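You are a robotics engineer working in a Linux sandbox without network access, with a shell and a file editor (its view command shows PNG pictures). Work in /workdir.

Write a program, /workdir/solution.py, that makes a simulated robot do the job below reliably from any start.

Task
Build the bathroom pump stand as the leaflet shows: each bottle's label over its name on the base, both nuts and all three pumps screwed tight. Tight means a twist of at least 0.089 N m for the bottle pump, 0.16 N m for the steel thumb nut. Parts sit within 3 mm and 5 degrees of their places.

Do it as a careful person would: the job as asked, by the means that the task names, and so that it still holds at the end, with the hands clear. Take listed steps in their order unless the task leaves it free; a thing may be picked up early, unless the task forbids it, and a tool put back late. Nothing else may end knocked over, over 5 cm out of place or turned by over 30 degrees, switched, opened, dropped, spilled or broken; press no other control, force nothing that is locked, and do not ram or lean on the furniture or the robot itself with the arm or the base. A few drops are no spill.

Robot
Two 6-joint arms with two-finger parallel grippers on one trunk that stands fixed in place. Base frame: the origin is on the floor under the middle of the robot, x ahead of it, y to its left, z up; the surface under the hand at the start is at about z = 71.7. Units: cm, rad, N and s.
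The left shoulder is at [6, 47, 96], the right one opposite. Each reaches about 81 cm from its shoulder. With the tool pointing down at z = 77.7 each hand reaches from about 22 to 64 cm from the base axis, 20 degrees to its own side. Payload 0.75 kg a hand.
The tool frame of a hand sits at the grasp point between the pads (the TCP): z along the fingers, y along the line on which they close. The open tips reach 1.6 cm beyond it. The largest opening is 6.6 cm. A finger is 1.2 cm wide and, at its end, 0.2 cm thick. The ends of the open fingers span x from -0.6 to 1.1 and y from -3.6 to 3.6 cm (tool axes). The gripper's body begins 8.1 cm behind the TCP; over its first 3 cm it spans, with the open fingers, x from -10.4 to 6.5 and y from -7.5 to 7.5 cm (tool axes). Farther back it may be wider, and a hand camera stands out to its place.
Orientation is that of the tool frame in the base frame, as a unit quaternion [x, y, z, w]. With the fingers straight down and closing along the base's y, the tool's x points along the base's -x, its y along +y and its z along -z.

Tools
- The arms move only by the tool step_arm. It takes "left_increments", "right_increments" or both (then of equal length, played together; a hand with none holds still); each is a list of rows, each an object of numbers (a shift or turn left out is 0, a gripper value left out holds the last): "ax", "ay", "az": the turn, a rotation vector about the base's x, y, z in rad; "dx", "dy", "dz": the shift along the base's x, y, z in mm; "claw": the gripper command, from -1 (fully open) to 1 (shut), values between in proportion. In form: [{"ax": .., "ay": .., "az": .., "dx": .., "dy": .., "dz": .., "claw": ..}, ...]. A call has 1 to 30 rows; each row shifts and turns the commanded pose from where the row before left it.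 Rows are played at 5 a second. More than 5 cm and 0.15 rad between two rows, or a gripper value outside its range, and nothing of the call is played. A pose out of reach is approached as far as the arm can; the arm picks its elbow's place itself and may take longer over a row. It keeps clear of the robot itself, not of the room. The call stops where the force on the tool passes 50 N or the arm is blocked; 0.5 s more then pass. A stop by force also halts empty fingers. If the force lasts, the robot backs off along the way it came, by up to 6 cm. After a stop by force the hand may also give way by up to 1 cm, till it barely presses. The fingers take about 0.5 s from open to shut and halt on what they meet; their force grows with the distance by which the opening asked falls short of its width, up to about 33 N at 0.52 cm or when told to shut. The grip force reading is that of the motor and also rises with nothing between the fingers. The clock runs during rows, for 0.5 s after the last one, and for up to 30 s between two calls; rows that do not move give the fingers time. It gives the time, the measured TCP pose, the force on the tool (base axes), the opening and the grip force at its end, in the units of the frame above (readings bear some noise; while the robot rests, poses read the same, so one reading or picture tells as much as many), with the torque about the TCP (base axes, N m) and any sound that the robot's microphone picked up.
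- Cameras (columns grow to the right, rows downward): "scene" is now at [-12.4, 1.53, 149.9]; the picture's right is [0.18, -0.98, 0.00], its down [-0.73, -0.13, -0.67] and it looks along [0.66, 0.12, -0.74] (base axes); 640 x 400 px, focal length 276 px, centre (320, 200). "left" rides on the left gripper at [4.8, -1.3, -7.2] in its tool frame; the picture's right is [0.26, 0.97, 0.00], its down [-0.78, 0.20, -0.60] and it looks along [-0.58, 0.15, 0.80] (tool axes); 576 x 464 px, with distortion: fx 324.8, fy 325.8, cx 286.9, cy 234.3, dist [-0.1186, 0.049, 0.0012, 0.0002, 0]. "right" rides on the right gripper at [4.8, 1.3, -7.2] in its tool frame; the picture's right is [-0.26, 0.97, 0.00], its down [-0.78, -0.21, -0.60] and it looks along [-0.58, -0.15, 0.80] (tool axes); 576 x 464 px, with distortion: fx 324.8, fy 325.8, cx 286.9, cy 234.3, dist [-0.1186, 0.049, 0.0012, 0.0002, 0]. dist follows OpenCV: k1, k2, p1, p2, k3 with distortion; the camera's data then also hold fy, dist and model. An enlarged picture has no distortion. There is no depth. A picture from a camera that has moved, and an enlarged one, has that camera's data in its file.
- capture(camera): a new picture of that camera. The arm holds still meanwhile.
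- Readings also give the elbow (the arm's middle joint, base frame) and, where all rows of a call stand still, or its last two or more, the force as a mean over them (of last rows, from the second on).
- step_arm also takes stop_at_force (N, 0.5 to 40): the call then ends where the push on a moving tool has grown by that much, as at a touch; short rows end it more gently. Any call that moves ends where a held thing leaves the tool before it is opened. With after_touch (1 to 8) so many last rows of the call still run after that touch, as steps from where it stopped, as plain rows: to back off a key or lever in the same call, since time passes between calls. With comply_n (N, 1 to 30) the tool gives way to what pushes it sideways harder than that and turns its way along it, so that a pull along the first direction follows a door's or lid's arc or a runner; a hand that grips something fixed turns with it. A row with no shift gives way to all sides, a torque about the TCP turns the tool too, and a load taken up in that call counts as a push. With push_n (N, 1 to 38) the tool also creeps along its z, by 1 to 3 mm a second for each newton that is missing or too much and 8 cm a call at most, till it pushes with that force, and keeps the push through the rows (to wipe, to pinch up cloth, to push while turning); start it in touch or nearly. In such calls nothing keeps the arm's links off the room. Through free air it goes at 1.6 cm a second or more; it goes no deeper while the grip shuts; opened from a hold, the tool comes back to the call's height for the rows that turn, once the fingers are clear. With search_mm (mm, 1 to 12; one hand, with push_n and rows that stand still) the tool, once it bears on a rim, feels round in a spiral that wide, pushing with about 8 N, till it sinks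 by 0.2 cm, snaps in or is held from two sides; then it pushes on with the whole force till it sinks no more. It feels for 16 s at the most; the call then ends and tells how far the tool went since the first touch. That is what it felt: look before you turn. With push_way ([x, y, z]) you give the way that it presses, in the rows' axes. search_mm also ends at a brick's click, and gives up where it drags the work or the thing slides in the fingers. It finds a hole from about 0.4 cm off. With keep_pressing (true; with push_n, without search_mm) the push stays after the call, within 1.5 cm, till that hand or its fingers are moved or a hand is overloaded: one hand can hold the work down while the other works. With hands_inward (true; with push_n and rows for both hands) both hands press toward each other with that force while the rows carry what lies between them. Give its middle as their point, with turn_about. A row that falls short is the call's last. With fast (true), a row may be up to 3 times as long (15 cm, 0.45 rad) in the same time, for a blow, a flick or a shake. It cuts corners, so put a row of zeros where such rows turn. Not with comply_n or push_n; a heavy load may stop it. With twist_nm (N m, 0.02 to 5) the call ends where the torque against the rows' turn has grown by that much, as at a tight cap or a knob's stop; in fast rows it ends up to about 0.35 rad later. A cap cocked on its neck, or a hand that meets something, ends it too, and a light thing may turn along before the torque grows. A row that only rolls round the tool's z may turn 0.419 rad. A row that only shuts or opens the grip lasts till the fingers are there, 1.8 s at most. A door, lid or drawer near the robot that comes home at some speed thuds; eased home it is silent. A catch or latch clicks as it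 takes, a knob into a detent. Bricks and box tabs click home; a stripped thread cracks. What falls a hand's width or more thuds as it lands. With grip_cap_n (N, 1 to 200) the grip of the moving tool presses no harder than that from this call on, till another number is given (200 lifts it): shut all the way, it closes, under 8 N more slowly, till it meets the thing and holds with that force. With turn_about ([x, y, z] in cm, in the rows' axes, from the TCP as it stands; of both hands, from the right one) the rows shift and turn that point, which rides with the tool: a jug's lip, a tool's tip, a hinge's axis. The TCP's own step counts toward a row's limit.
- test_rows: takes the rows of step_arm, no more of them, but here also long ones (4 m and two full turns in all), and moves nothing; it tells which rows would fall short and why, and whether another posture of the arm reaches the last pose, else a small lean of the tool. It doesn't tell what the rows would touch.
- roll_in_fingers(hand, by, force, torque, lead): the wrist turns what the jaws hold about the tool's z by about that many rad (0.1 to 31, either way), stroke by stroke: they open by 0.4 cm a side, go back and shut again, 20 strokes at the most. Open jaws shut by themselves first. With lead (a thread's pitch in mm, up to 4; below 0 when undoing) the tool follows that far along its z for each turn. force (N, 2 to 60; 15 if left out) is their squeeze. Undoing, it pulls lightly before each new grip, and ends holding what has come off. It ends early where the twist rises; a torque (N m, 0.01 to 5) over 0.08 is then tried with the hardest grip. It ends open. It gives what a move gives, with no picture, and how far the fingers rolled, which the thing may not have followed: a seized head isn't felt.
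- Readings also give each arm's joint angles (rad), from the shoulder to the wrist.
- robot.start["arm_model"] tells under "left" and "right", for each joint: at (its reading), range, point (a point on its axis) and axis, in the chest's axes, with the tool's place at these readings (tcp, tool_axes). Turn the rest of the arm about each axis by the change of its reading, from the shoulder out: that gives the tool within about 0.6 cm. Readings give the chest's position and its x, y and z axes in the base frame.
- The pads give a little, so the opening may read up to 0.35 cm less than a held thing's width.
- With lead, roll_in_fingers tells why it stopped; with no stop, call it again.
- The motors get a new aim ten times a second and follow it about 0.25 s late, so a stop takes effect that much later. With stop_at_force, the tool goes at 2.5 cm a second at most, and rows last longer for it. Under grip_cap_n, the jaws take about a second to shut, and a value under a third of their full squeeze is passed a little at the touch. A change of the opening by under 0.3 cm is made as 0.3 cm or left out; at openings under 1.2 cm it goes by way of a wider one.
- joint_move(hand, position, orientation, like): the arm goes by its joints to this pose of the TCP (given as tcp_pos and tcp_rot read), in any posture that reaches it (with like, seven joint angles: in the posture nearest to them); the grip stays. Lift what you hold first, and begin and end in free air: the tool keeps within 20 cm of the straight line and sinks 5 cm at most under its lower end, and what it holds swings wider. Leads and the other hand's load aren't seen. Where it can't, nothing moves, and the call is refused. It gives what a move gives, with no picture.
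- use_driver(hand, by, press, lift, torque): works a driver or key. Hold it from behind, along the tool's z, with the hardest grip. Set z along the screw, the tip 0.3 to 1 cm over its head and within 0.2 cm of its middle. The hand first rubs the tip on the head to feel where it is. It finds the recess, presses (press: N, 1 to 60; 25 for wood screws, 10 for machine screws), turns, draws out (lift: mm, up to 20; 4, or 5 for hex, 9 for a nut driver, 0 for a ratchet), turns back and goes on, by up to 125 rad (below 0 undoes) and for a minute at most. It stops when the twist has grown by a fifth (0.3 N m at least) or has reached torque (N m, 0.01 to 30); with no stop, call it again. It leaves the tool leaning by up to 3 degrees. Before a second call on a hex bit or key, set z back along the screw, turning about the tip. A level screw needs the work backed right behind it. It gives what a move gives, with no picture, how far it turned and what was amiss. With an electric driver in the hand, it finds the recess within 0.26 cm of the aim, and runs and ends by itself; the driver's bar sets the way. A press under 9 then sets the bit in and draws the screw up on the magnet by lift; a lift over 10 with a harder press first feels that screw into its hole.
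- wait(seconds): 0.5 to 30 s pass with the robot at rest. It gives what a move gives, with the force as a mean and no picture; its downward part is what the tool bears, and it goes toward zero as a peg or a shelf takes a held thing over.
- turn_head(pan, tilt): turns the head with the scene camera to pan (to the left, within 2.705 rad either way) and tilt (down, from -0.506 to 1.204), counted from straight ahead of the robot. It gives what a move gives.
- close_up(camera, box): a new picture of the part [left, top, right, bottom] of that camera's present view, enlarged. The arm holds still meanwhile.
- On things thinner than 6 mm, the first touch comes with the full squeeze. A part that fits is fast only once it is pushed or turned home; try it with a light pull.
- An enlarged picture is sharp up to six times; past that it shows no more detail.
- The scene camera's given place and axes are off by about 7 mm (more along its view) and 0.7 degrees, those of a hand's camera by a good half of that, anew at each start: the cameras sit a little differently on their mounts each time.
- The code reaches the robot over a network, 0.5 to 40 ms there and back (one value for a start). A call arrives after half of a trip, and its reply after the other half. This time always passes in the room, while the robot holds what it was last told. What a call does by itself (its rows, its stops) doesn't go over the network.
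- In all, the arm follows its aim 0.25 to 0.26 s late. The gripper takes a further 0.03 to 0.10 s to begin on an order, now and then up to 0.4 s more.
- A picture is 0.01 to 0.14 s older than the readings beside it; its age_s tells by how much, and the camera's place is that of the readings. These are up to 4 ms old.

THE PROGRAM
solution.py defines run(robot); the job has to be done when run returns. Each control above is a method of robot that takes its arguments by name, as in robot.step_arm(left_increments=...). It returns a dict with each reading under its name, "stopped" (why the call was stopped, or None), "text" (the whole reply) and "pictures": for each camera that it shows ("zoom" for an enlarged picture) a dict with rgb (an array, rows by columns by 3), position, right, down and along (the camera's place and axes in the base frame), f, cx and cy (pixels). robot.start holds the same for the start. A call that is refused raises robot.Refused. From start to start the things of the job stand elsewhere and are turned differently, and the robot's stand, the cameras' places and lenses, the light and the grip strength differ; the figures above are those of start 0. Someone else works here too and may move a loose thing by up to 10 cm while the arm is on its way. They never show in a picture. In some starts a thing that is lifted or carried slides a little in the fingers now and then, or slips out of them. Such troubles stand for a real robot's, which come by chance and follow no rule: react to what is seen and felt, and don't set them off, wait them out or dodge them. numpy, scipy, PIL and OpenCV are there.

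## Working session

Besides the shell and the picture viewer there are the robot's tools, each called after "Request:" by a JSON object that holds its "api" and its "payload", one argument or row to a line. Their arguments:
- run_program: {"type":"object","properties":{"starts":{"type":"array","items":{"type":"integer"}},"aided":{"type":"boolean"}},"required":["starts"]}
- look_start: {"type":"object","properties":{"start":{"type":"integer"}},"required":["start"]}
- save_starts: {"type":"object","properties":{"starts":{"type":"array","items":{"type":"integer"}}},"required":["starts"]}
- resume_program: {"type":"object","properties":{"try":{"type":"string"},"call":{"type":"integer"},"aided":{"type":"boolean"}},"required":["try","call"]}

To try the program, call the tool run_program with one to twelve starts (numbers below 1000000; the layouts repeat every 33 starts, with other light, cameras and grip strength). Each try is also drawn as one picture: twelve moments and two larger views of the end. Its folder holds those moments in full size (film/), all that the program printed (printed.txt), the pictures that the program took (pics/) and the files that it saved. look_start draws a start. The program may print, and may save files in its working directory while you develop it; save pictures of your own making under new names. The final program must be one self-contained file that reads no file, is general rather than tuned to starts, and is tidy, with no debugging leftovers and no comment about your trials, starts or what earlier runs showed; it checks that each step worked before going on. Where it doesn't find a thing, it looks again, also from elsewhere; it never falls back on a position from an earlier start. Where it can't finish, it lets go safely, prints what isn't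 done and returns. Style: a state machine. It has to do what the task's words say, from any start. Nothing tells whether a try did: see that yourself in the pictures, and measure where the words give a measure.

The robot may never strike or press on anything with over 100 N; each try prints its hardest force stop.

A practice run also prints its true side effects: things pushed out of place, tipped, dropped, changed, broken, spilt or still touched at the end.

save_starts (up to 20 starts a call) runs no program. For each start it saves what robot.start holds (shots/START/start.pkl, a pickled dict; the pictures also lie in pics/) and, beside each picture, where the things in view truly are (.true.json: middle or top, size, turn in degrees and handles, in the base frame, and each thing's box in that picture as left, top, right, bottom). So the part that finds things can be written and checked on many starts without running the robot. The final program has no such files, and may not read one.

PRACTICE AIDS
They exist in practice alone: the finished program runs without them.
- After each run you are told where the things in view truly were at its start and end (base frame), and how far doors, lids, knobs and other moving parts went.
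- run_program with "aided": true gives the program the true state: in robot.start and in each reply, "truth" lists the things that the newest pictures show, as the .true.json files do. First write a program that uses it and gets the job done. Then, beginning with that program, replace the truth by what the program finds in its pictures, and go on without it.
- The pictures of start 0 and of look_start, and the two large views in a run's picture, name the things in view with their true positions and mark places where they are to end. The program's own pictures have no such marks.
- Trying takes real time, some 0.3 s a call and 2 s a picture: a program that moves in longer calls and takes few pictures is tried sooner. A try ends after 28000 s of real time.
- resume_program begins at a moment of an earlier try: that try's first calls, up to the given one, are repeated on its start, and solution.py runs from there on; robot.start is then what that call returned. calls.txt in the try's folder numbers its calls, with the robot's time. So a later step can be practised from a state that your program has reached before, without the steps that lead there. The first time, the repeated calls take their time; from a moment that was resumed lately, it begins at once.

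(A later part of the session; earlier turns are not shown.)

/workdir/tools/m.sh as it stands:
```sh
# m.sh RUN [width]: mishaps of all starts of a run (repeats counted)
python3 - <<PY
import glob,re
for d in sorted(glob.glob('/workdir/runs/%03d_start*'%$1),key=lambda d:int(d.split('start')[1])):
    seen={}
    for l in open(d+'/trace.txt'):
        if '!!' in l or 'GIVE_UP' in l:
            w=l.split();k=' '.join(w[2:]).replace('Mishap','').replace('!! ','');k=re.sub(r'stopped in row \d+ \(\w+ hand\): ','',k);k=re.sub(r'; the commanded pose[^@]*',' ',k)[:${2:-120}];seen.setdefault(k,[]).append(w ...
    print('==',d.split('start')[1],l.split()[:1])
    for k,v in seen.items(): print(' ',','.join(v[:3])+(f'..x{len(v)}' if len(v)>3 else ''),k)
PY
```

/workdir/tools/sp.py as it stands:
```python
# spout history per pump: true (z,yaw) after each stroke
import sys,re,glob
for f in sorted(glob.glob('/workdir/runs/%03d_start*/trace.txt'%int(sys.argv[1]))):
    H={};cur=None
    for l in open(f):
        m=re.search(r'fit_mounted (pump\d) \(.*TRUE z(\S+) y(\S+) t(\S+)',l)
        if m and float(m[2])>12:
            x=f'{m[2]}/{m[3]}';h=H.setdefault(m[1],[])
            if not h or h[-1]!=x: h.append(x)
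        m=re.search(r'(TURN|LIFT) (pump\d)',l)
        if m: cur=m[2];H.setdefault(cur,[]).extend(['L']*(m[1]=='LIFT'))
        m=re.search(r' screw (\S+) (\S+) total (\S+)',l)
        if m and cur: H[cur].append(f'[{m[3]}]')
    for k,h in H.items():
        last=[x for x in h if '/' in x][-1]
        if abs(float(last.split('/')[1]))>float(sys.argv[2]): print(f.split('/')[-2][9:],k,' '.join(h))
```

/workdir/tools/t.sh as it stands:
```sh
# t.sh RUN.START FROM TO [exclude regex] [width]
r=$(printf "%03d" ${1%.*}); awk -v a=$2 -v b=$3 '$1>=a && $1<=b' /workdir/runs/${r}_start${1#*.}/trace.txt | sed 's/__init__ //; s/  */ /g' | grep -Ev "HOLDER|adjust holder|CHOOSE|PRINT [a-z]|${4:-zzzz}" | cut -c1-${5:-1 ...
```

Request:
{"api": "run_program", "payload": {
  "starts": [396,397,398,399,400,401,402,403,404,405,406,407],
  "aided": true
}}

```text
start 396: the program ran to its end; ended at 1309 s after 1211 calls; force stops 0; side effects: none; picture: runs/065_start396/film.png
truly, at the start (base frame, cm): pump stand base middle [29.8, 7.2, 78.6], turned -84.0 degrees; square shampoo bottle middle [28.3, 34.5, 78.4], turned -80.0 degrees; square conditioner bottle middle [38.4, 39.9, 78.4], turned 166.0 degrees; square body wash bottle middle [48.0, 53.6, 78.4], turned 44.0 degrees; collar plate middle [45.9, 11.8, 73.5], turned -69.0 degrees; bottle pump middle [57.9, -25.5, 74.0], turned -126.0 degrees; bottle pump middle [56.2, -11.7, 73.1], turned -173.0 degrees; bottle pump middle [35.0, -13.7, 73.1], turned 141.0 degrees; steel thumb nut middle [47.4, -40.6, 72.4], turned 93.0 degrees; steel thumb nut middle [30.1, -32.4, 72.4], turned -94.0 degrees; wooden plate rest middle [45.9, 11.8, 72.5], turned -69.0 degrees; wooden pump holder middle [50.1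, -17.8, 77.1], turned -82.0 degrees; pump stand leaflet middle [68.9, 18.4, 84.9], turned -85.0 degrees
truly, at the end (base frame, cm): pump stand base middle [29.6, 7.2, 78.6], turned -84.0 degrees; square shampoo bottle middle [29.0, 13.3, 79.2], turned -85.0 degrees; square conditioner bottle middle [29.6, 7.2, 79.2], turned -86.0 degrees; square body wash bottle middle [30.2, 1.0, 79.2], turned -86.0 degrees; collar plate middle [29.6, 7.1, 84.0], turned -84.0 degrees; bottle pump middle [29.5, 1.1, 81.9], turned -101.0 degrees; bottle pump middle [28.3, 13.3, 81.9], turned -83.0 degrees; bottle pump middle [28.9, 7.1, 81.9], turned -83.0 degrees; steel thumb nut middle [28.5, 18.6, 84.9], turned -5.0 degrees; steel thumb nut middle [30.7, -4.3, 84.9], turned 175.0 degrees
calls 1211 clock 1309 cpu 170 mishaps 2 PRINT The pump stand is built.

start 397: the program ran to its end; ended at 1219 s after 1149 calls; force stops 0; side effects: none; picture: runs/065_start397/film.png
truly, at the start (base frame, cm): pump stand base middle [27.5, 16.5, 77.9], turned 90.0 degrees; square shampoo bottle middle [50.2, 46.6, 77.7], turned 113.0 degrees; square conditioner bottle middle [38.0, 14.7, 77.7], turned 85.0 degrees; square body wash bottle middle [33.4, 35.5, 77.7], turned -136.0 degrees; collar plate middle [47.2, 3.0, 72.9], turned -85.0 degrees; bottle pump middle [30.6, -21.3, 72.9], turned -51.0 degrees; bottle pump middle [32.4, -1.2, 72.5], turned 38.0 degrees; bottle pump middle [25.2, -7.1, 72.5], turned -173.0 degrees; steel thumb nut middle [53.3, -12.8, 71.7], turned 59.0 degrees; steel thumb nut middle [29.6, -20.6, 71.7], turned -4.0 degrees; wooden pump holder middle [51.7, -28.1, 76.4], turned -89.0 degrees; wooden plate rest middle [47.2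, 3.0, 71.8], turned -85.0 degrees; pump stand leaflet middle [66.5, 13.4, 84.3], turned -88.0 degrees
truly, at the end (base frame, cm): pump stand base middle [27.0, 16.9, 77.9], turned 89.0 degrees; square shampoo bottle middle [26.9, 10.7, 78.5], turned 87.0 degrees; square conditioner bottle middle [27.0, 16.9, 78.5], turned 88.0 degrees; square body wash bottle middle [27.1, 23.1, 78.5], turned 87.0 degrees; collar plate middle [27.1, 16.8, 83.3], turned 89.0 degrees; bottle pump middle [27.6, 10.7, 81.2], turned 88.0 degrees; bottle pump middle [27.7, 16.9, 81.2], turned 90.0 degrees; bottle pump middle [27.8, 23.1, 81.2], turned 89.0 degrees; steel thumb nut middle [27.3, 28.4, 84.3], turned 134.0 degrees; steel thumb nut middle [26.8, 5.4, 84.3], turned 58.0 degrees
calls 1149 clock 1218 cpu 116 mishaps 0 PRINT The pump stand is built.

start 398: the program ran to its end; ended at 1094 s after 1061 calls; force stops 0; side effects: none; picture: runs/065_start398/film.png
truly, at the start (base frame, cm): pump stand base middle [35.0, 0.1, 78.6], turned -76.0 degrees; square shampoo bottle middle [56.6, 28.4, 78.4], turned -92.0 degrees; square conditioner bottle middle [34.4, 19.8, 78.4], turned -53.0 degrees; square body wash bottle middle [44.9, 18.7, 78.4], turned -22.0 degrees; collar plate middle [54.6, -2.8, 73.6], turned -81.0 degrees; bottle pump middle [39.5, -18.0, 73.0], turned -19.0 degrees; bottle pump middle [31.8, -41.6, 73.0], turned 30.0 degrees; bottle pump middle [49.1, -52.3, 73.2], turned -50.0 degrees; steel thumb nut middle [51.5, -19.5, 72.4], turned 55.0 degrees; steel thumb nut middle [29.0, -55.4, 72.4], turned -160.0 degrees; wooden pump holder middle [43.7, -42.5, 82.9], turned 75.0 degrees; pump stand leaflet middle [73.2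, -15.1, 85.0], turned -109.0 degrees; wooden plate rest middle [54.6, -2.8, 72.5], turned -81.0 degrees
truly, at the end (base frame, cm): pump stand base middle [34.4, 0.2, 78.6], turned -85.0 degrees; square shampoo bottle middle [33.9, 6.4, 79.2], turned -86.0 degrees; square conditioner bottle middle [34.4, 0.2, 79.2], turned -86.0 degrees; square body wash bottle middle [34.9, -6.0, 79.2], turned -87.0 degrees; collar plate middle [34.4, 0.2, 84.0], turned -86.0 degrees; bottle pump middle [33.7, 0.1, 81.9], turned -85.0 degrees; bottle pump middle [33.2, 6.3, 81.9], turned -84.0 degrees; bottle pump middle [34.2, -6.0, 81.9], turned -87.0 degrees; steel thumb nut middle [35.3, -11.3, 85.0], turned -52.0 degrees; steel thumb nut middle [33.5, 11.6, 85.0], turned 87.0 degrees; wooden pump holder middle [43.7, -42.5, 82.9], turned 75.0 degrees
calls 1061 clock 1093 cpu 101 mishaps 0 PRINT The pump stand is built.

start 399: the program ran to its end; ended at 1429 s after 1268 calls; force stops 0; side effects: none; picture: runs/065_start399/film.png
truly, at the start (base frame, cm): pump stand base middle [33.9, 17.0, 79.4], turned -70.0 degrees; square shampoo bottle middle [71.8, 28.0, 79.1], turned 80.0 degrees; square conditioner bottle middle [55.9, 22.3, 79.1], turned -113.0 degrees; square body wash bottle middle [46.0, 43.7, 79.1], turned 170.0 degrees; collar plate middle [52.1, 3.9, 74.3], turned -97.0 degrees; bottle pump middle [42.5, -13.8, 73.9], turned 137.0 degrees; bottle pump middle [34.6, -27.1, 73.7], turned 84.0 degrees; bottle pump middle [35.7, -17.7, 73.9], turned 145.0 degrees; steel thumb nut middle [33.1, -18.0, 73.1], turned 45.0 degrees; steel thumb nut middle [38.7, -43.3, 73.1], turned 39.0 degrees; wooden plate rest middle [52.1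, 3.9, 73.2], turned -97.0 degrees; wooden pump holder middle [48.0, -27.8, 77.8], turned -97.0 degrees; pump stand leaflet middle [70.0, -5.3, 85.7], turned -88.0 degrees
truly, at the end (base frame, cm): pump stand base middle [33.7, 17.0, 79.4], turned -70.0 degrees; square shampoo bottle middle [31.6, 22.8, 79.9], turned -70.0 degrees; square conditioner bottle middle [33.7, 17.0, 79.9], turned -71.0 degrees; square body wash bottle middle [35.9, 11.2, 79.9], turned -71.0 degrees; collar plate middle [33.8, 17.1, 84.7], turned 110.0 degrees; bottle pump middle [31.9, -17.0, 73.7], turned 149.0 degrees; bottle pump middle [35.2, 11.0, 82.7], turned -68.0 degrees; bottle pump middle [33.1, 16.8, 82.7], turned -69.0 degrees; steel thumb nut middle [37.7, 6.2, 85.7], turned -33.0 degrees; steel thumb nut middle [29.8, 27.8, 85.7], turned -57.0 degrees
calls 1268 clock 1430 cpu 198 mishaps 0 PRINT Not done: the pump isn't in place

start 400: the program ran to its end; ended at 1350 s after 1254 calls; force stops 0; side effects: none; picture: runs/065_start400/film.png
truly, at the start (base frame, cm): pump stand base middle [33.7, 8.1, 78.5], turned 72.0 degrees; square shampoo bottle middle [43.3, 28.5, 78.2], turned 125.0 degrees; square conditioner bottle middle [51.3, 39.1, 78.2], turned 150.0 degrees; square body wash bottle middle [33.6, 37.1, 78.2], turned -92.0 degrees; collar plate middle [53.9, 9.8, 73.4], turned -76.0 degrees; bottle pump middle [39.8, 4.1, 73.0], turned 137.0 degrees; bottle pump middle [56.9, -6.9, 73.1], turned 74.0 degrees; bottle pump middle [37.7, -3.3, 73.0], turned 64.0 degrees; steel thumb nut middle [51.6, -44.0, 72.2], turned 97.0 degrees; steel thumb nut middle [51.0, -7.1, 72.2], turned 141.0 degrees; wooden plate rest middle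 [53.9, 9.8, 72.3], turned -76.0 degrees; wooden pump holder middle [61.0, -21.4, 76.9], turned -76.0 degrees
truly, at the end (base frame, cm): pump stand base middle [31.7, 15.4, 78.5], turned 81.0 degrees; square shampoo bottle middle [30.7, 9.3, 79.0], turned 80.0 degrees; square conditioner bottle middle [31.7, 15.4, 79.0], turned 80.0 degrees; square body wash bottle middle [32.6, 21.5, 79.0], turned 80.0 degrees; collar plate middle [31.6, 15.3, 83.8], turned 81.0 degrees; bottle pump middle [32.3, 15.3, 81.8], turned 83.0 degrees; bottle pump middle [33.3, 21.4, 81.8], turned 82.0 degrees; bottle pump middle [31.4, 9.2, 81.8], turned 82.0 degrees; steel thumb nut middle [29.9, 4.0, 84.8], turned 151.0 degrees; steel thumb nut middle [33.4, 26.8, 84.8], turned -160.0 degrees
calls 1254 clock 1350 cpu 127 mishaps 1 PRINT The pump stand is built.

start 401: the program ran to its end; ended at 1110 s after 1102 calls; force stops 0; side effects: none; picture: runs/065_start401/film.png
truly, at the start (base frame, cm): pump stand base middle [27.2, -3.7, 79.5], turned -86.0 degrees; square shampoo bottle middle [44.2, 42.6, 79.3], turned 11.0 degrees; square conditioner bottle middle [38.6, 14.4, 79.3], turned 34.0 degrees; square body wash bottle middle [41.0, 22.4, 79.3], turned 8.0 degrees; collar plate middle [52.9, 3.3, 74.4], turned -69.0 degrees; bottle pump middle [37.8, -11.8, 73.9], turned 68.0 degrees; bottle pump middle [32.4, -38.4, 74.1], turned 5.0 degrees; bottle pump middle [33.1, -30.7, 74.1], turned 51.0 degrees; steel thumb nut middle [55.5, -47.1, 73.3], turned 109.0 degrees; steel thumb nut middle [57.6, -13.6, 73.3], turned -55.0 degrees; wooden pump holder middle [49.7, -30.1, 78.0], turned -88.0 degrees; wooden plate rest middle [52.9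, 3.3, 73.4], turned -69.0 degrees; pump stand leaflet middle [72.3, -7.8, 85.9], turned -87.0 degrees
truly, at the end (base frame, cm): pump stand base middle [27.2, -3.6, 79.5], turned -86.0 degrees; square shampoo bottle middle [26.8, 2.6, 80.1], turned -88.0 degrees; square conditioner bottle middle [27.2, -3.6, 80.1], turned -88.0 degrees; square body wash bottle middle [27.5, -9.8, 80.1], turned -88.0 degrees; collar plate middle [27.1, -3.7, 84.9], turned -87.0 degrees; bottle pump middle [26.5, -3.6, 82.8], turned -87.0 degrees; bottle pump middle [26.1, 2.5, 82.8], turned -86.0 degrees; bottle pump middle [26.9, -9.8, 82.8], turned -87.0 degrees; steel thumb nut middle [26.4, 7.9, 85.8], turned 19.0 degrees; steel thumb nut middle [27.9, -15.1, 85.8], turned -166.0 degrees
calls 1102 clock 1110 cpu 98 mishaps 1 PRINT The pump stand is built.

start 402: the program ran to its end; ended at 1229 s after 1155 calls; force stops 0; side effects: none; picture: runs/065_start402/film.png
truly, at the start (base frame, cm): pump stand base middle [41.3, -4.5, 79.4], turned -87.0 degrees; square shampoo bottle middle [29.0, 12.5, 79.1], turned 56.0 degrees; square conditioner bottle middle [25.8, 22.9, 79.1], turned -148.0 degrees; square body wash bottle middle [30.2, 33.0, 79.1], turned 99.0 degrees; collar plate middle [55.4, 7.6, 74.3], turned -90.0 degrees; bottle pump middle [47.5, -28.1, 73.6], turned 138.0 degrees; bottle pump middle [50.9, -47.4, 73.7], turned 170.0 degrees; bottle pump middle [42.8, -43.0, 73.9], turned 114.0 degrees; steel thumb nut middle [60.5, -13.1, 73.1], turned 75.0 degrees; steel thumb nut middle [41.4, -37.7, 73.1], turned -99.0 degrees; wooden plate rest middle [55.4, 7.6, 73.2], turned -90.0 degrees; wooden pump holder middle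 [57.3, -32.9, 77.8], turned -84.0 degrees; pump stand leaflet middle [75.8, 12.7, 85.7], turned -83.0 degrees
truly, at the end (base frame, cm): pump stand base middle [41.3, -4.5, 79.4], turned -87.0 degrees; square shampoo bottle middle [40.9, 1.7, 79.9], turned -89.0 degrees; square conditioner bottle middle [41.3, -4.5, 79.9], turned -89.0 degrees; square body wash bottle middle [41.6, -10.7, 79.9], turned -89.0 degrees; collar plate middle [41.2, -4.4, 84.7], turned -87.0 degrees; bottle pump middle [40.6, -4.5, 82.7], turned -87.0 degrees; bottle pump middle [40.3, 1.6, 82.7], turned -85.0 degrees; bottle pump middle [40.9, -10.7, 82.7], turned -89.0 degrees; steel thumb nut middle [40.7, 7.0, 85.7], turned 145.0 degrees; steel thumb nut middle [41.8, -16.0, 85.7], turned 151.0 degrees
calls 1155 clock 1228 cpu 133 mishaps 1 PRINT The pump stand is built.

start 403: the program ran to its end; ended at 580 s after 522 calls; force stops 0; side effects: none; picture: runs/065_start403/film.png
truly, at the start (base frame, cm): pump stand base middle [38.7, 8.8, 78.8], turned 106.0 degrees; square shampoo bottle middle [58.1, 47.9, 78.6], turned 130.0 degrees; square conditioner bottle middle [35.1, 27.6, 78.6], turned 65.0 degrees; square body wash bottle middle [44.5, 28.7, 78.6], turned 31.0 degrees; collar plate middle [57.7, 8.6, 73.8], turned -90.0 degrees; bottle pump middle [67.5, -22.4, 73.4], turned 145.0 degrees; bottle pump middle [41.7, -21.8, 73.4], turned 60.0 degrees; bottle pump middle [50.0, -32.3, 73.3], turned -91.0 degrees; steel thumb nut middle [50.3, -1.4, 72.6], turned -82.0 degrees; steel thumb nut middle [32.0, -15.8, 72.6], turned -101.0 degrees; wooden plate rest middle [57.7, 8.6, 72.7], turned -90.0 degrees; wooden pump holder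 middle [62.6, -21.8, 77.3], turned -107.0 degrees
truly, at the end (base frame, cm): pump stand base middle [38.7, 8.7, 78.8], turned 106.0 degrees; square shampoo bottle middle [40.4, 2.7, 79.4], turned 105.0 degrees; square conditioner bottle middle [38.7, 8.7, 79.4], turned 106.0 degrees; square body wash bottle middle [37.1, 14.7, 79.4], turned 105.0 degrees; collar plate middle [38.7, 8.6, 84.2], turned -74.0 degrees; bottle pump middle [67.5, -22.4, 73.4], turned 145.0 degrees; bottle pump middle [41.7, -21.8, 73.4], turned 60.0 degrees; bottle pump middle [50.0, -32.3, 73.3], turned -91.0 degrees; steel thumb nut middle [46.4, -0.2, 72.6], turned -101.0 degrees; steel thumb nut middle [41.8, -2.4, 85.2], turned 4.0 degrees
calls 522 clock 580 cpu 79 mishaps 2 PRINT Not done: the nut isn't in place; the pump isn't in place; the pump isn't in place; the pump isn't in place

start 404: the program ran to its end; ended at 1215 s after 1157 calls; force stops 0; side effects: none; picture: runs/065_start404/film.png
truly, at the start (base frame, cm): pump stand base middle [44.1, 18.6, 79.8], turned -105.0 degrees; square shampoo bottle middle [71.8, 33.3, 79.5], turned 91.0 degrees; square conditioner bottle middle [57.6, 56.0, 79.5], turned -135.0 degrees; square body wash bottle middle [58.2, 31.7, 79.5], turned 47.0 degrees; collar plate middle [52.6, -2.6, 74.7], turned -96.0 degrees; bottle pump middle [31.1, -4.0, 74.1], turned 79.0 degrees; bottle pump middle [51.4, -49.4, 74.3], turned -33.0 degrees; bottle pump middle [58.2, -18.3, 74.3], turned -41.0 degrees; steel thumb nut middle [57.1, -13.6, 73.5], turned -94.0 degrees; steel thumb nut middle [26.4, -0.8, 73.5], turned -178.0 degrees; wooden plate rest middle [52.6, -2.6, 73.6], turned -96.0 degrees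; wooden pump holder middle [48.4, -34.4, 78.2], turned -96.0 degrees; pump stand leaflet middle [72.8, -4.9, 86.1], turned -96.0 degrees
truly, at the end (base frame, cm): pump stand base middle [43.9, 18.5, 79.8], turned -105.0 degrees; square shampoo bottle middle [45.5, 24.5, 80.3], turned -106.0 degrees; square conditioner bottle middle [43.9, 18.5, 80.3], turned -106.0 degrees; square body wash bottle middle [42.3, 12.5, 80.3], turned -106.0 degrees; collar plate middle [44.0, 18.5, 85.1], turned -105.0 degrees; bottle pump middle [41.6, 12.7, 83.1], turned -103.0 degrees; bottle pump middle [44.9, 24.7, 83.1], turned -104.0 degrees; bottle pump middle [43.3, 18.7, 83.1], turned -106.0 degrees; steel thumb nut middle [41.0, 7.4, 86.1], turned -46.0 degrees; steel thumb nut middle [46.9, 29.6, 86.1], turned 68.0 degrees
calls 1157 clock 1215 cpu 126 mishaps 0 PRINT The pump stand is built.

start 405: the program ran to its end; ended at 1198 s after 1120 calls; force stops 0; side effects: none; picture: runs/065_start405/film.png
truly, at the start (base frame, cm): pump stand base middle [38.3, 6.6, 78.2], turned -79.0 degrees; square shampoo bottle middle [57.2, 27.2, 78.0], turned -91.0 degrees; square conditioner bottle middle [36.4, 29.1, 78.0], turned 21.0 degrees; square body wash bottle middle [50.9, 55.5, 78.0], turned 169.0 degrees; collar plate middle [57.9, 4.6, 73.2], turned -92.0 degrees; bottle pump middle [58.8, -31.8, 72.6], turned 27.0 degrees; bottle pump middle [42.6, -19.6, 72.8], turned 39.0 degrees; bottle pump middle [47.4, -28.6, 72.8], turned -86.0 degrees; steel thumb nut middle [27.1, -33.7, 72.0], turned 63.0 degrees; steel thumb nut middle [30.4, -11.4, 72.0], turned 60.0 degrees; wooden plate rest middle [57.9, 4.6, 72.1], turned -92.0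 degrees; wooden pump holder middle [52.2, -28.0, 76.7], turned -95.0 degrees
truly, at the end (base frame, cm): pump stand base middle [38.4, 6.6, 78.2], turned -80.0 degrees; square shampoo bottle middle [37.3, 12.7, 78.8], turned -81.0 degrees; square conditioner bottle middle [38.4, 6.6, 78.8], turned -81.0 degrees; square body wash bottle middle [39.5, 0.5, 78.8], turned -81.0 degrees; collar plate middle [38.5, 6.5, 83.6], turned -80.0 degrees; bottle pump middle [36.6, 12.5, 81.6], turned -75.0 degrees; bottle pump middle [38.8, 0.4, 81.5], turned -81.0 degrees; bottle pump middle [37.7, 6.4, 81.5], turned -78.0 degrees; steel thumb nut middle [36.4, 17.9, 84.6], turned -28.0 degrees; steel thumb nut middle [40.4, -4.7, 84.6], turned -43.0 degrees
calls 1120 clock 1197 cpu 150 mishaps 1 PRINT The pump stand is built.

start 406: the program ran to its end; ended at 1161 s after 1099 calls; force stops 0; side effects: none; picture: runs/065_start406/film.png
truly, at the start (base frame, cm): pump stand base middle [31.8, 14.9, 78.1], turned 77.0 degrees; square shampoo bottle middle [59.9, 5.6, 77.8], turned 73.0 degrees; square conditioner bottle middle [52.2, 43.9, 77.8], turned 12.0 degrees; square body wash bottle middle [56.9, 31.7, 77.8], turned 20.0 degrees; collar plate middle [46.8, 8.0, 73.0], turned -68.0 degrees; bottle pump middle [34.2, -11.9, 72.6], turned -166.0 degrees; bottle pump middle [31.8, -37.1, 72.6], turned 56.0 degrees; steel thumb nut middle [44.3, -20.9, 71.8], turned 4.0 degrees; steel thumb nut middle [36.9, -23.8, 71.8], turned 34.0 degrees; wooden plate rest middle [46.8, 8.0, 71.9], turned -68.0 degrees
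truly, at the end (base frame, cm): pump stand base middle [31.4, 15.2, 78.1], turned 70.0 degrees; square shampoo bottle middle [29.3, 9.3, 78.6], turned 69.0 degrees; square conditioner bottle middle [31.4, 15.1, 78.6], turned 69.0 degrees; square body wash bottle middle [33.6, 21.0, 78.6], turned 68.0 degrees; collar plate middle [31.5, 15.0, 83.4], turned -110.0 degrees; bottle pump middle [30.0, 9.1, 81.4], turned 71.0 degrees; bottle pump middle [34.2, 20.7, 81.4], turned 67.0 degrees; bottle pump middle [32.1, 14.9, 81.4], turned 71.0 degrees; steel thumb nut middle [27.5, 4.4, 84.4], turned -147.0 degrees; steel thumb nut middle [35.4, 25.9, 84.4], turned 95.0 degrees
calls 1099 clock 1160 cpu 119 mishaps 1 PRINT The pump stand is built.

start 407: the program ran to its end; ended at 1194 s after 1119 calls; force stops 0; side effects: none; picture: runs/065_start407/film.png
truly, at the start (base frame, cm): pump stand base middle [32.9, -3.2, 79.9], turned 129.0 degrees; square shampoo bottle middle [24.8, 19.2, 79.7], turned -178.0 degrees; square conditioner bottle middle [36.8, 45.9, 79.7], turned -69.0 degrees; square body wash bottle middle [23.5, 26.2, 79.7], turned 29.0 degrees; collar plate middle [48.6, 4.2, 74.8], turned -65.0 degrees; bottle pump middle [44.8, -39.0, 74.2], turned -129.0 degrees; bottle pump middle [70.8, -34.8, 74.2], turned -49.0 degrees; bottle pump middle [49.5, -12.5, 74.0], turned -81.0 degrees; steel thumb nut middle [45.1, -17.2, 73.7], turned -36.0 degrees; steel thumb nut middle [40.4, -27.3, 73.7], turned -48.0 degrees; wooden pump holder middle [60.1, -28.2, 78.4], turned -96.0 degrees; wooden plate rest middle [48.6, 4.2, 73.8], turned -65.0 degrees; pump stand leaflet middle [67.3, 19.4, 86.2], turned -76.0 degrees
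truly, at the end (base frame, cm): pump stand base middle [32.5, -4.0, 79.9], turned 130.0 degrees; square shampoo bottle middle [36.5, -8.8, 80.5], turned 128.0 degrees; square conditioner bottle middle [32.5, -4.0, 80.5], turned 128.0 degrees; square body wash bottle middle [28.5, 0.8, 80.5], turned 128.0 degrees; collar plate middle [32.5, -4.0, 85.3], turned -50.0 degrees; bottle pump middle [29.1, 1.2, 83.2], turned 130.0 degrees; bottle pump middle [37.0, -8.3, 83.2], turned 132.0 degrees; bottle pump middle [33.0, -3.6, 83.2], turned 128.0 degrees; steel thumb nut middle [39.8, -12.8, 86.2], turned 89.0 degrees; steel thumb nut middle [25.2, 4.9, 86.2], turned 73.0 degrees
calls 1119 clock 1194 cpu 160 mishaps 0 PRINT The pump stand is built.
```

```bash
cd /workdir && sh tools/m.sh 65; python3 tools/sp.py 65 3.5; python3 tools/tq.py 65 | awk '{if ($NF<20 || $5!="T") print}'
```

```text
== 396 ['1211']
  435 GRASP nut1 ('the held thing left the tool @ play<follow<pass_through<grasp
  632 GRASP pump0 ("the pump isn't where it was") @ grasp
== 397 ['1149']
== 398 ['1061']
== 399 ['1268']
  1267 GIVE_UP -
== 400 ['1254']
  483 GRASP nut1 ('the fingers have met something') @ reach<grasp
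== 401 ['1102']
  279 SEAT nut0 ('the arm has no way to its aim') @ fine_step<steer<_aim<seat
== 402 ['1155']
  1112 TURN pump0 ('the pump has left its thread') @ turn
== 403 ['522']
  310 TURN nut1 ("the fingers didn't close on the nut") @ turn
  324 EXAMINE nut1 ("the nut isn't where it was thought") @ examine
  521 GIVE_UP -
== 404 ['1157']
== 405 ['1120']
  407 GRASP nut1 ("the nut isn't where it was") @ grasp
== 406 ['1099']
  1059 CARRY holder ('the held thing left the tool @ play<follow<glide<_travel<travel<carry
== 407 ['1119']
396 pump2 13.7/0 [5.3] 13.4/64 [10.5] 13.0/126 [13.0] 12.9/-17
405 pump2 13.7/-120 L 13.7/2 [4.2] 13.5/128 [7.2] 13.3/-44 [10.3] 13.1/139 [12.6] 13.0/5
405 490 nut1 10.9 F grip33.0 i0.10 base0 slipnan | 7 -1 3 14 10 14 12 15 12
407 403 nut1 38.1 T grip33.1 i0.09 base-1 slipnan | 1 4 9 14 26 27 25 15 12
```

```bash
cd /workdir; sh tools/t.sh 65.399 0 1270 'fit<|see_|twist|steer|press|lower|stroke|screw|fit_mounted|set_open| TURN| GRIP| LIFT|RELEASE| SEAT| CARRY' 170 | awk '{k=$0; sub(/^ *[0-9]+ +[0-9]+ /,"",k); if (k!=p) print; p=k}' | sed 's/leaflet([-0-9,]*) holder([-0-9,]*) base([-0-9,]*)//' | cut -c1-170 | head -90
```

```text
 0 0 START -
 4 7 CALIBRATE -
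 10 7 find  body(46,43) conditioner(56,22) shampoo(72,28) plate(52,3) nut0? nut1? pump0? pump1? pump2? cpu4
 27 34 update [1. 1.1 1.2 3. 1.4 1.7 0.9 1.9] 
 46 66 update [1. 1.1 1.2 3. 1.4 1.7 0.9 1.9 0.8 2. 1.2 1.3 1. 0.8 1.1 1.1] 
 48 70 calibrate True (33.57,16.99,72.55 y-69.3 t0.0) ERR[-0.33 -0.01 0.05] y-70 t0 pockets [ 6.25 0. -6.25] scene d[0.15 0.37 -0.30|0.2 -0.3 -0.3] cpu11
 48 70 REVIEW -
 56 70 find leaflet? holder? base(34,17) body? conditioner? shampoo? plate? nut0? nut1? pump0? pump1? pump2? 
 56 70 find  body(46,44) conditioner(56,22) shampoo(72,28) plate(52,4) nut0(33,-18) nut1(39,-44) pump0(37,-28) pump1(37,-16) pump
 56 70 EXAMINE nut1
 60 86 find  body(46,44) conditioner(56,22) shampoo(72,28) plate(52,4) nut0(33,-18) nut1(39,-43) pump0(37,-28) pump1(37,-16) pump
 60 86 examine nut1 (38.72,-43.16,72.45 y-0.0 t0.1) ERR[0.02 0.14 0.05] y39 t0 w0.00 frontTrue 
 60 86 EXAMINE pump0
 64 91 find  body(46,44) conditioner(56,22) shampoo(72,28) plate(52,4) nut0(33,-18) nut1(39,-43) pump0(37,-28) pump1(37,-16) pump
 64 91 examine pump0 (37.10,-27.91,73.95 y-5.7 t90.1) ERR[-0.12 0.12 -0.02] y84 t90 w0.00 frontTrue 
 64 91 EXAMINE pump1
 68 96 find  body(46,44) conditioner(56,22) shampoo(72,28) plate(52,4) nut0(33,-18) nut1(39,-43) pump0(37,-28) pump1(38,-16) pump
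 68 96 examine pump1 (37.63,-15.82,73.95 y55.5 t89.8) ERR[-0.2 0.07 0.06] y145 t90 w0.00 frontTrue 
 68 96 EXAMINE pump2
 72 100 find  body(46,44) conditioner(56,22) shampoo(72,28) plate(52,4) nut0(33,-18) nut1(39,-43) pump0(37,-28) pump1(38,-16) pum
 72 100 examine pump2 (44.57,-12.22,73.95 y47.8 t90.0) ERR[-0.28 0.06 0.04] y137 t90 w0.00 frontTrue 
 72 100 EXAMINE nut0
 76 106 find  body(46,44) conditioner(56,22) shampoo(72,28) plate(52,4) nut0(33,-18) nut1(39,-43) pump0(37,-28) pump1(38,-16) pum
 76 106 examine nut0 (32.97,-17.90,72.45 y-0.0 t0.2) ERR[-0.13 0.1 0.05] y45 t0 w0.00 frontTrue 
 76 106 EXAMINE holder
 80 110 find  body(46,44) conditioner(56,22) shampoo(72,28) plate(52,4) nut0(33,-18) nut1(39,-43) pump0(37,-28) pump1(38,-16) pum
 80 110 examine holder (47.85,-27.69,72.44 y83.5 t0.1) ERR[-0.15 0.1 -0.01] y-97 t0 w0.00 frontTrue 
 80 110 EXAMINE body
 85 118 find  body(46,44) conditioner(56,22) shampoo(72,28) plate(52,4) nut0(33,-18) nut1(39,-43) pump0(37,-28) pump1(38,-16) pum
 85 118 examine body (45.59,43.71,72.39 y169.2 t0.1) ERR[-0.4 0.01 -0.01] y170 t0 w-0.21 frontTrue 
 85 118 EXAMINE conditioner
 89 124 find  body(46,44) conditioner(55,22) shampoo(72,28) plate(52,4) nut0(33,-18) nut1(39,-43) pump0(37,-28) pump1(38,-16) pum
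 89 124 examine conditioner (55.49,22.38,72.40 y-113.2 t0.3) ERR[-0.38 0.06 -0. ] y-113 t0 w0.19 frontTrue 
 89 124 EXAMINE shampoo
 93 130 find  body(46,44) conditioner(55,22) shampoo(71,28) plate(52,4) nut0(33,-18) nut1(39,-43) pump0(37,-28) pump1(38,-16) pum
 93 130 examine shampoo (71.34,28.09,72.28 y79.8 t0.3) ERR[-0.42 0.09 -0.12] y80 t0 w0.76 frontTrue 
 93 130 EXAMINE plate
 97 135 find  body(46,44) conditioner(55,22) shampoo(71,28) plate(52,4) nut0(33,-18) nut1(39,-43) pump0(37,-28) pump1(38,-16) pum
 97 135 examine plate (51.80,3.98,74.03 y83.7 t0.1) ERR[-0.3 0.08 -0.02] y-97 t0 w0.00 frontTrue 
 97 135 route conditioner l w4.6 t0 o2.0 c0.2 @55,22 -> l w4.6 t0 o2.0 c0.2 slot0 
 97 135 GRASP conditioner
 100 139 adjust conditioner True (55.47,22.36,72.43 y-112.8 t0.3) ERR[-0.4 0.04 0.03] y-113 t0 
 143 180 feel_in 0.05 clock: 180.3 left_tcp_pos: [34.2, 16.64, 84.14] left_tcp_rot: [-0.185, 0.983, -0.015, 0.005] left_wrist_force: [3.9, -3.2, 2.5] left_mean force: [-2
 148 184 REVIEW conditioner
 156 184 find  body(46,44) shampoo(71,28) plate(52,4) nut0(33,-18) nut1(39,-43) pump0(37,-28) pump1(38,-16) pump2(45,-12) 
 156 184 find  body(46,44) shampoo(71,28) plate(52,4) nut0(33,-18) nut1(39,-44) pump0(37,-28) pump1(38,-16) pump2(45,-12) 
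 156 184 EXAMINE nut1
 161 193 find  body(46,44) shampoo(71,28) plate(52,4) nut0(33,-18) nut1(39,-43) pump0(37,-28) pump1(38,-16) pump2(45,-12) 
 161 193 examine nut1 (38.71,-43.15,72.45 y-0.0 t0.1) ERR[0.01 0.15 0.05] y39 t0 w0.00 frontTrue 
 161 193 route body l w4.6 t0 o2.0 c0.2 @46,44 -> l w4.6 t0 o2.0 c0.4 slot6 
 161 193 GRASP body
 165 200 adjust body True (45.50,43.69,72.44 y169.8 t0.3) ERR[-0.48 -0. 0.04] y170 t0 
 192 226 REVIEW body
 200 226 find  shampoo(71,28) plate(52,4) nut0(33,-18) nut1(39,-43) pump0(37,-28) pump1(38,-16) pump2(45,-12) 
 200 226 find  shampoo(71,28) plate(52,4) nut0(33,-18) nut1(39,-44) pump0(37,-28) pump1(38,-16) pump2(45,-12) 
 200 226 EXAMINE nut1
 205 235 find  shampoo(71,28) plate(52,4) nut0(33,-18) nut1(39,-43) pump0(37,-28) pump1(38,-16) pump2(45,-12) 
 205 235 examine nut1 (38.72,-43.15,72.45 y-0.0 t0.1) ERR[0.02 0.15 0.05] y39 t0 w0.00 frontTrue 
 205 235 route shampoo l w2.3 t40 o2.2 c0.4 @71,28 -> l w2.3 t40 o2.2 c0.6 slot-6 
 205 235 GRASP shampoo
 209 243 adjust shampoo True (71.25,28.12,72.33 y80.6 t0.1) ERR[-0.54 0.13 -0.07] y80 t0 
 238 271 REVIEW shampoo
 246 271 find  plate(52,4) nut0(33,-18) nut1(39,-43) pump0(37,-28) pump1(38,-16) pump2(45,-12) 
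 246 271 find  plate(52,4) nut0(33,-18) nut1(39,-44) pump0(37,-28) pump1(38,-16) pump2(45,-12) 
 246 271 EXAMINE nut1
 251 280 find  plate(52,4) nut0(33,-18) nut1(39,-43) pump0(37,-28) pump1(38,-16) pump2(45,-12) 
 251 280 examine nut1 (38.74,-43.18,72.45 y-0.0 t0.1) ERR[0.04 0.12 0.05] y39 t0 w0.00 frontTrue 
 251 280 route plate l w4.8 t30 o1.8 c0.2 @52,4 -> l w4.8 t30 o1.8 c1.4 slot0 
 251 280 GRASP plate
 255 288 adjust plate True (51.84,3.94,74.06 y83.9 t0.5) ERR[-0.26 0.03 0.01] y-97 t0 
 279 312 REVIEW plate
 287 312 find  nut0(33,-18) nut1(39,-43) pump0(37,-28) pump1(38,-16) pump2(45,-12) 
 287 312 find  nut0(33,-18) nut1(39,-44) pump0(37,-28) pump1(38,-16) pump2(45,-12) 
 287 312 EXAMINE pump2
 292 322 find  nut0(33,-18) nut1(39,-44) pump0(37,-28) pump1(38,-16) pump2(45,-12) 
 292 322 examine pump2 (44.56,-12.21,74.01 y47.8 t91.0) ERR[-0.29 0.07 0.12] y137 t90 w0.00 frontTrue 
 292 322 EXAMINE nut1
 296 328 find  nut0(33,-18) nut1(39,-43) pump0(37,-28) pump1(38,-16) pump2(45,-12) 
 296 328 examine nut1 (38.71,-43.16,72.45 y-0.0 t0.1) ERR[0.01 0.14 0.05] y39 t0 w0.00 frontTrue 
 296 328 route nut0 r w2.4 t20 o1.4 c0.7 @33,-18 -> r w2.4 t20 o2.2 c0.3 slot12 
 296 328 GRASP nut0
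 299 333 adjust nut0 True (33.03,-17.98,72.46 y-0.0 t0.1) ERR[-0.07 0.03 0.06] y45 t0 
 450 488 REVIEW nut0
 458 488 find  nut1(39,-43) pump0(37,-28) pump1(38,-16) pump2(45,-12) 
 458 488 find  nut1(39,-44) pump0(37,-28) pump1(38,-16) pump2(45,-12) 
 458 488 EXAMINE pump1
 463 499 find  nut1(39,-44) pump0(37,-28) pump1(38,-16) pump2(45,-12) 
 463 499 examine pump1 (37.61,-15.84,73.95 y55.6 t90.1) ERR[-0.21 0.03 0.04] y145 t90 w0.00 frontTrue 
 463 499 EXAMINE nut1
 467 504 find  nut1(39,-43) pump0(37,-28) pump1(38,-16) pump2(45,-12) 
```

```bash
cd /workdir && sh tools/t.sh 65.403 270 345 'fit<|twist 0.10|twist -0.10|see_stand' 170 | awk '{k=$0; sub(/^ *[0-9]+ +[0-9]+ /,"",k); if (k!=p) print; p=k}' | sed 's/leaflet([-0-9,]*) holder([-0-9,]*) base([-0-9,]*)//' | cut -c1-150 | head -70
```

```text
 271 305 steer 2 steps, miss d[-0.04 -0.03 -0.11|-1.1 -0.4 -0.2] 
 272 307 press miss d[-0.02 0.05 0.26|-1.3 -0.1 -0.3] F[-8.1, -5.9, 3.6] 
 272 307 lower to -0.10 at 0.16 
 272 307 RELEASE nut1
 277 310 fit_mounted nut1 (-11.52,0.05,13.20 y-75.0 t0.6) TRUE z13.2 y-157 t0 
 277 310 GRIP nut1
 277 310 stroke nut1 r w2.4 t0 o1.4 c0.0 slot-12 [-0. 5.7] for [6.28] 
 281 316 fit_mounted nut1 (-11.53,0.04,13.16 y-75.0 t0.4) TRUE z13.2 y-157 t0 
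 291 324 steer 2 steps, miss d[0.05 0.14 0.00|0.4 -0.0 -0.5] 
 296 329 steer 4 steps, miss d[0.06 -0.09 -0.06|-0.1 -0.1 -0.1] 
 296 329 TURN nut1
 297 330 set_opening right 0.0 -> 2.37 grip32.8 
 298 331 press miss d[-0.03 0.03 0.42|0.1 0.1 -0.0] F[-4.7, -6.3, 0.4] 
 299 332 twist 1.20 torque 0.08 z85.37 
 300 334 twist 1.20 torque 0.13 z85.54 
 301 335 twist 1.20 torque 0.08 z85.89 
 302 336 twist 1.20 torque 0.12 z85.81 
 303 337 twist 0.90 torque 0.11 z85.82 
 303 337 screw 5.70 False total 5.7 tight False idle 0.110 
 307 342 twist -5.70 torque -0.10 z85.54 
 309 344 steer 2 steps, miss d[-0.09 -0.03 -0.09|-0.4 1.2 -0.0] 
 309 344 TURN nut1
 310 345 set_opening right 0.0 -> 0.51 grip33.1 
 310 345 !! TURN nut1 Mishap("the fingers didn't close on the nut") @ turn
 310 345 RECOVER nut1
 313 352 REVIEW nut1
 319 352 find  nut0(32,-15) nut1(42,-2) pump0(44,-23) pump1(48,-31) pump2(70,-20) 
 320 352 fit_mounted nut1 None TRUE z-0.0 y153 t180 
 320 352 find  nut0(32,-15) nut1(56,16) pump0(44,-23) pump1(48,-31) pump2(70,-20) 
 320 352 EXAMINE nut1
 324 360 examine nut1 None w0.00 frontTrue 
 324 360 !! EXAMINE nut1 Mishap("the nut isn't where it was thought") @ examine
 324 360 RECOVER nut1
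 325 364 REVIEW nut1
 331 364 find  nut0(32,-15) nut1? pump0(44,-23) pump1(48,-31) pump2(70,-20) 
 332 364 fit_mounted nut1 None TRUE z-0.0 y153 t180 
 332 364 find  nut0(32,-15) nut1? pump0(44,-23) pump1(48,-31) pump2(70,-20) 
 332 364 EXPLORE nut1
 334 369 find  nut0(32,-15) nut1(46,0) pump0(44,-23) pump1(48,-31) pump2(70,-20) 
 334 369 EXAMINE nut1
 338 377 find  nut0(32,-15) nut1(46,0) pump0(44,-23) pump1(48,-31) pump2(70,-20) 
 338 377 examine nut1 (46.37,0.48,73.24 y-92.3 t179.9) ERR[-0.03 0.68 -0.06] y-101 t180 w0.00 frontTrue 
 338 377 route nut1 None 
 338 377 route nut0 r w2.4 t0 o2.2 c0.1 @32,-15 -> r w2.4 t0 o2.2 c0.2 slot-12 
 338 377 GRASP nut0
 342 384 adjust nut0 True (32.30,-15.32,71.87 y-0.0 t0.1) ERR[ 0.3 0.48 -0.03] y-101 t0 
 343 386 steer 0 steps, miss d[0.06 0.04 0.03|0.0 -0.0 0.2] 
 344 387 steer 0 steps, miss d[0.01 0.01 0.11|0.1 -0.1 -0.0] 
 345 388 set_opening right 0.0 -> 2.37 grip33.5 
```

```bash
cd /workdir && sh tools/t.sh 65.399 470 1270 'fit<|see_|twist|steer|press|lower|stroke|screw|fit_mounted|set_open| TURN| GRIP| LIFT|RELEASE| SEAT| CARRY|EXAMINE|REVIEW|adjust' 250 | sed 's/leaflet([-0-9,]*) holder([-0-9,]*) base([-0-9,]*)//' | awk '{k=$0; sub(/^ *[0-9]+ +[0-9]+ /,"",k); if (k!=p) print; p=k}' | cut -c1-130 | awk '$1>1000' | head -50; echo; sh tools/t.sh 65.403 470 525 'fit<|see_|twist|steer|press|lower|stroke|screw|fit_mounted|set_open| TURN| GRIP| LIFT|RELEASE| SEAT| CARRY|EXAMINE|REVIEW|adjust|find' 150 | head -24
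```

```text
1041 1111 find  pump2(33,-45) 
1041 1111 route pump2 r w3.0 t31 o2.2 c0.2 @33,-45 -> r w3.0 t30 o2.2 c0.4 @34,-15 cpu6
1041 1111 GRASP pump2
1054 1137 SET_DOWN pump2
1064 1149 find  pump2(34,-15) 
1064 1149 examine pump2 (33.56,-14.96,73.94 y60.1 t89.8) ERR[-0.11 0.06 -0.06] y150 t90 w0.00 frontTrue 
1064 1149 route pump2 r w3.0 t17 o2.2 c0.1 @34,-15 -> r w3.0 t21 o1.4 c0.5 @34,-15 cpu5
1064 1149 GRASP pump2
1078 1168 SET_DOWN pump2
1088 1179 find  pump2(33,-14) 
1088 1179 examine pump2 (33.03,-14.39,74.02 y58.5 t90.3) ERR[-0.26 -0.05 0.08] y148 t90 w0.00 frontTrue 
1088 1179 route pump2 r w3.0 t17 o2.2 c0.1 @33,-14 -> r w3.0 t21 o1.4 c0.5 @34,-15 cpu6
1088 1179 GRASP pump2
1101 1198 SET_DOWN pump2
1111 1208 find  pump2(34,-14) 
1111 1208 examine pump2 (33.57,-14.50,73.95 y58.7 t89.8) ERR[-0.2 0.04 -0.04] y148 t90 w0.00 frontTrue 
1111 1208 route pump2 r w3.0 t31 o2.2 c0.2 @34,-14 -> r w3.0 t30 o2.2 c0.4 @34,-15 cpu5
1111 1208 GRASP pump2
1127 1230 SET_DOWN pump2
1137 1241 find  pump2(33,-15) 
1137 1241 examine pump2 (33.37,-15.00,73.94 y54.9 t89.8) ERR[-0.21 -0.04 -0.09] y145 t90 w0.00 frontTrue 
1137 1241 route pump2 r w3.0 t30 o2.2 c0.2 @33,-15 -> r w3.0 t30 o2.2 c0.4 @34,-15 cpu5
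1137 1241 GRASP pump2
1149 1260 SET_DOWN pump2
1160 1272 find  pump2(34,-15) 
1160 1272 examine pump2 (33.53,-15.10,73.94 y58.4 t89.7) ERR[-0.13 -0.06 -0.1 ] y148 t90 w0.00 frontTrue 
1160 1272 route pump2 r w3.0 t30 o2.2 c0.2 @34,-15 -> r w3.0 t30 o2.2 c0.4 @34,-15 cpu5
1160 1272 GRASP pump2
1173 1290 SET_DOWN pump2
1184 1304 find  pump2(34,-15) 
1184 1304 examine pump2 (33.83,-14.73,73.94 y58.9 t89.7) ERR[-0.22 -0. -0.09] y149 t90 w0.00 frontTrue 
1184 1304 route pump2 r w3.0 t30 o2.2 c0.2 @34,-15 -> r w3.0 t30 o2.2 c0.4 @34,-15 cpu5
1184 1304 GRASP pump2
1200 1325 SET_DOWN pump2
1210 1337 find  pump2(34,-15) 
1210 1337 examine pump2 (33.63,-14.99,73.94 y58.9 t90.0) ERR[-0.21 0.02 -0.1 ] y149 t90 w0.00 frontTrue 
1210 1337 blockers pump2: [] 
1219 1341 find  pump2? 
1220 1341 find  pump2(33,-15) cpu4
1224 1351 find  pump2(33,-15) 
1224 1351 examine pump2 (32.89,-15.20,74.95 y62.3 t83.5) ERR[ 0.15 -0.72 0.36] y149 t90 w0.00 frontTrue cpu3
1224 1351 blockers pump2: [] 
1233 1358 find  pump2? 
1234 1358 find  pump2? cpu4
1234 1358 EXPLORE pump2
1236 1365 find  pump2? cpu3
1236 1365 EXPLORE pump2
1238 1371 find  pump2? cpu3
1238 1371 EXPLORE pump2
1241 1381 find  pump2? cpu3

 493 527 route nut1 None 
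 493 527 blockers nut1: [] 
 493 527 route nut1 bold None cpu6
 493 527 blockers nut1: [] 
 501 538 EXPLORE nut1
 507 549 examine nut1 (46.37,0.39,73.24 y-23.0 t179.9) ERR[-0.03 0.59 -0.06] y-101 t180 w0.00 frontTrue 
 507 549 route nut1 None 
 507 549 blockers nut1: [] 
 507 549 route nut1 bold None cpu5
 507 549 blockers nut1: [] 
 515 558 EXPLORE nut1
 521 570 examine nut1 (46.38,0.40,73.24 y-34.7 t179.9) ERR[-0.01 0.6 -0.06] y-101 t180 w0.00 frontTrue 
 521 570 route nut1 None 
 521 570 blockers nut1: [] 
 521 570 route nut1 bold None cpu5
 521 570 blockers nut1: [] 
 521 570 GIVE_UP -
 521 570 FINISH -
 522 580 PRINT Not done: the nut isn't in place; the pump isn't in place; the pump isn't in place; the pump isn't in place
```

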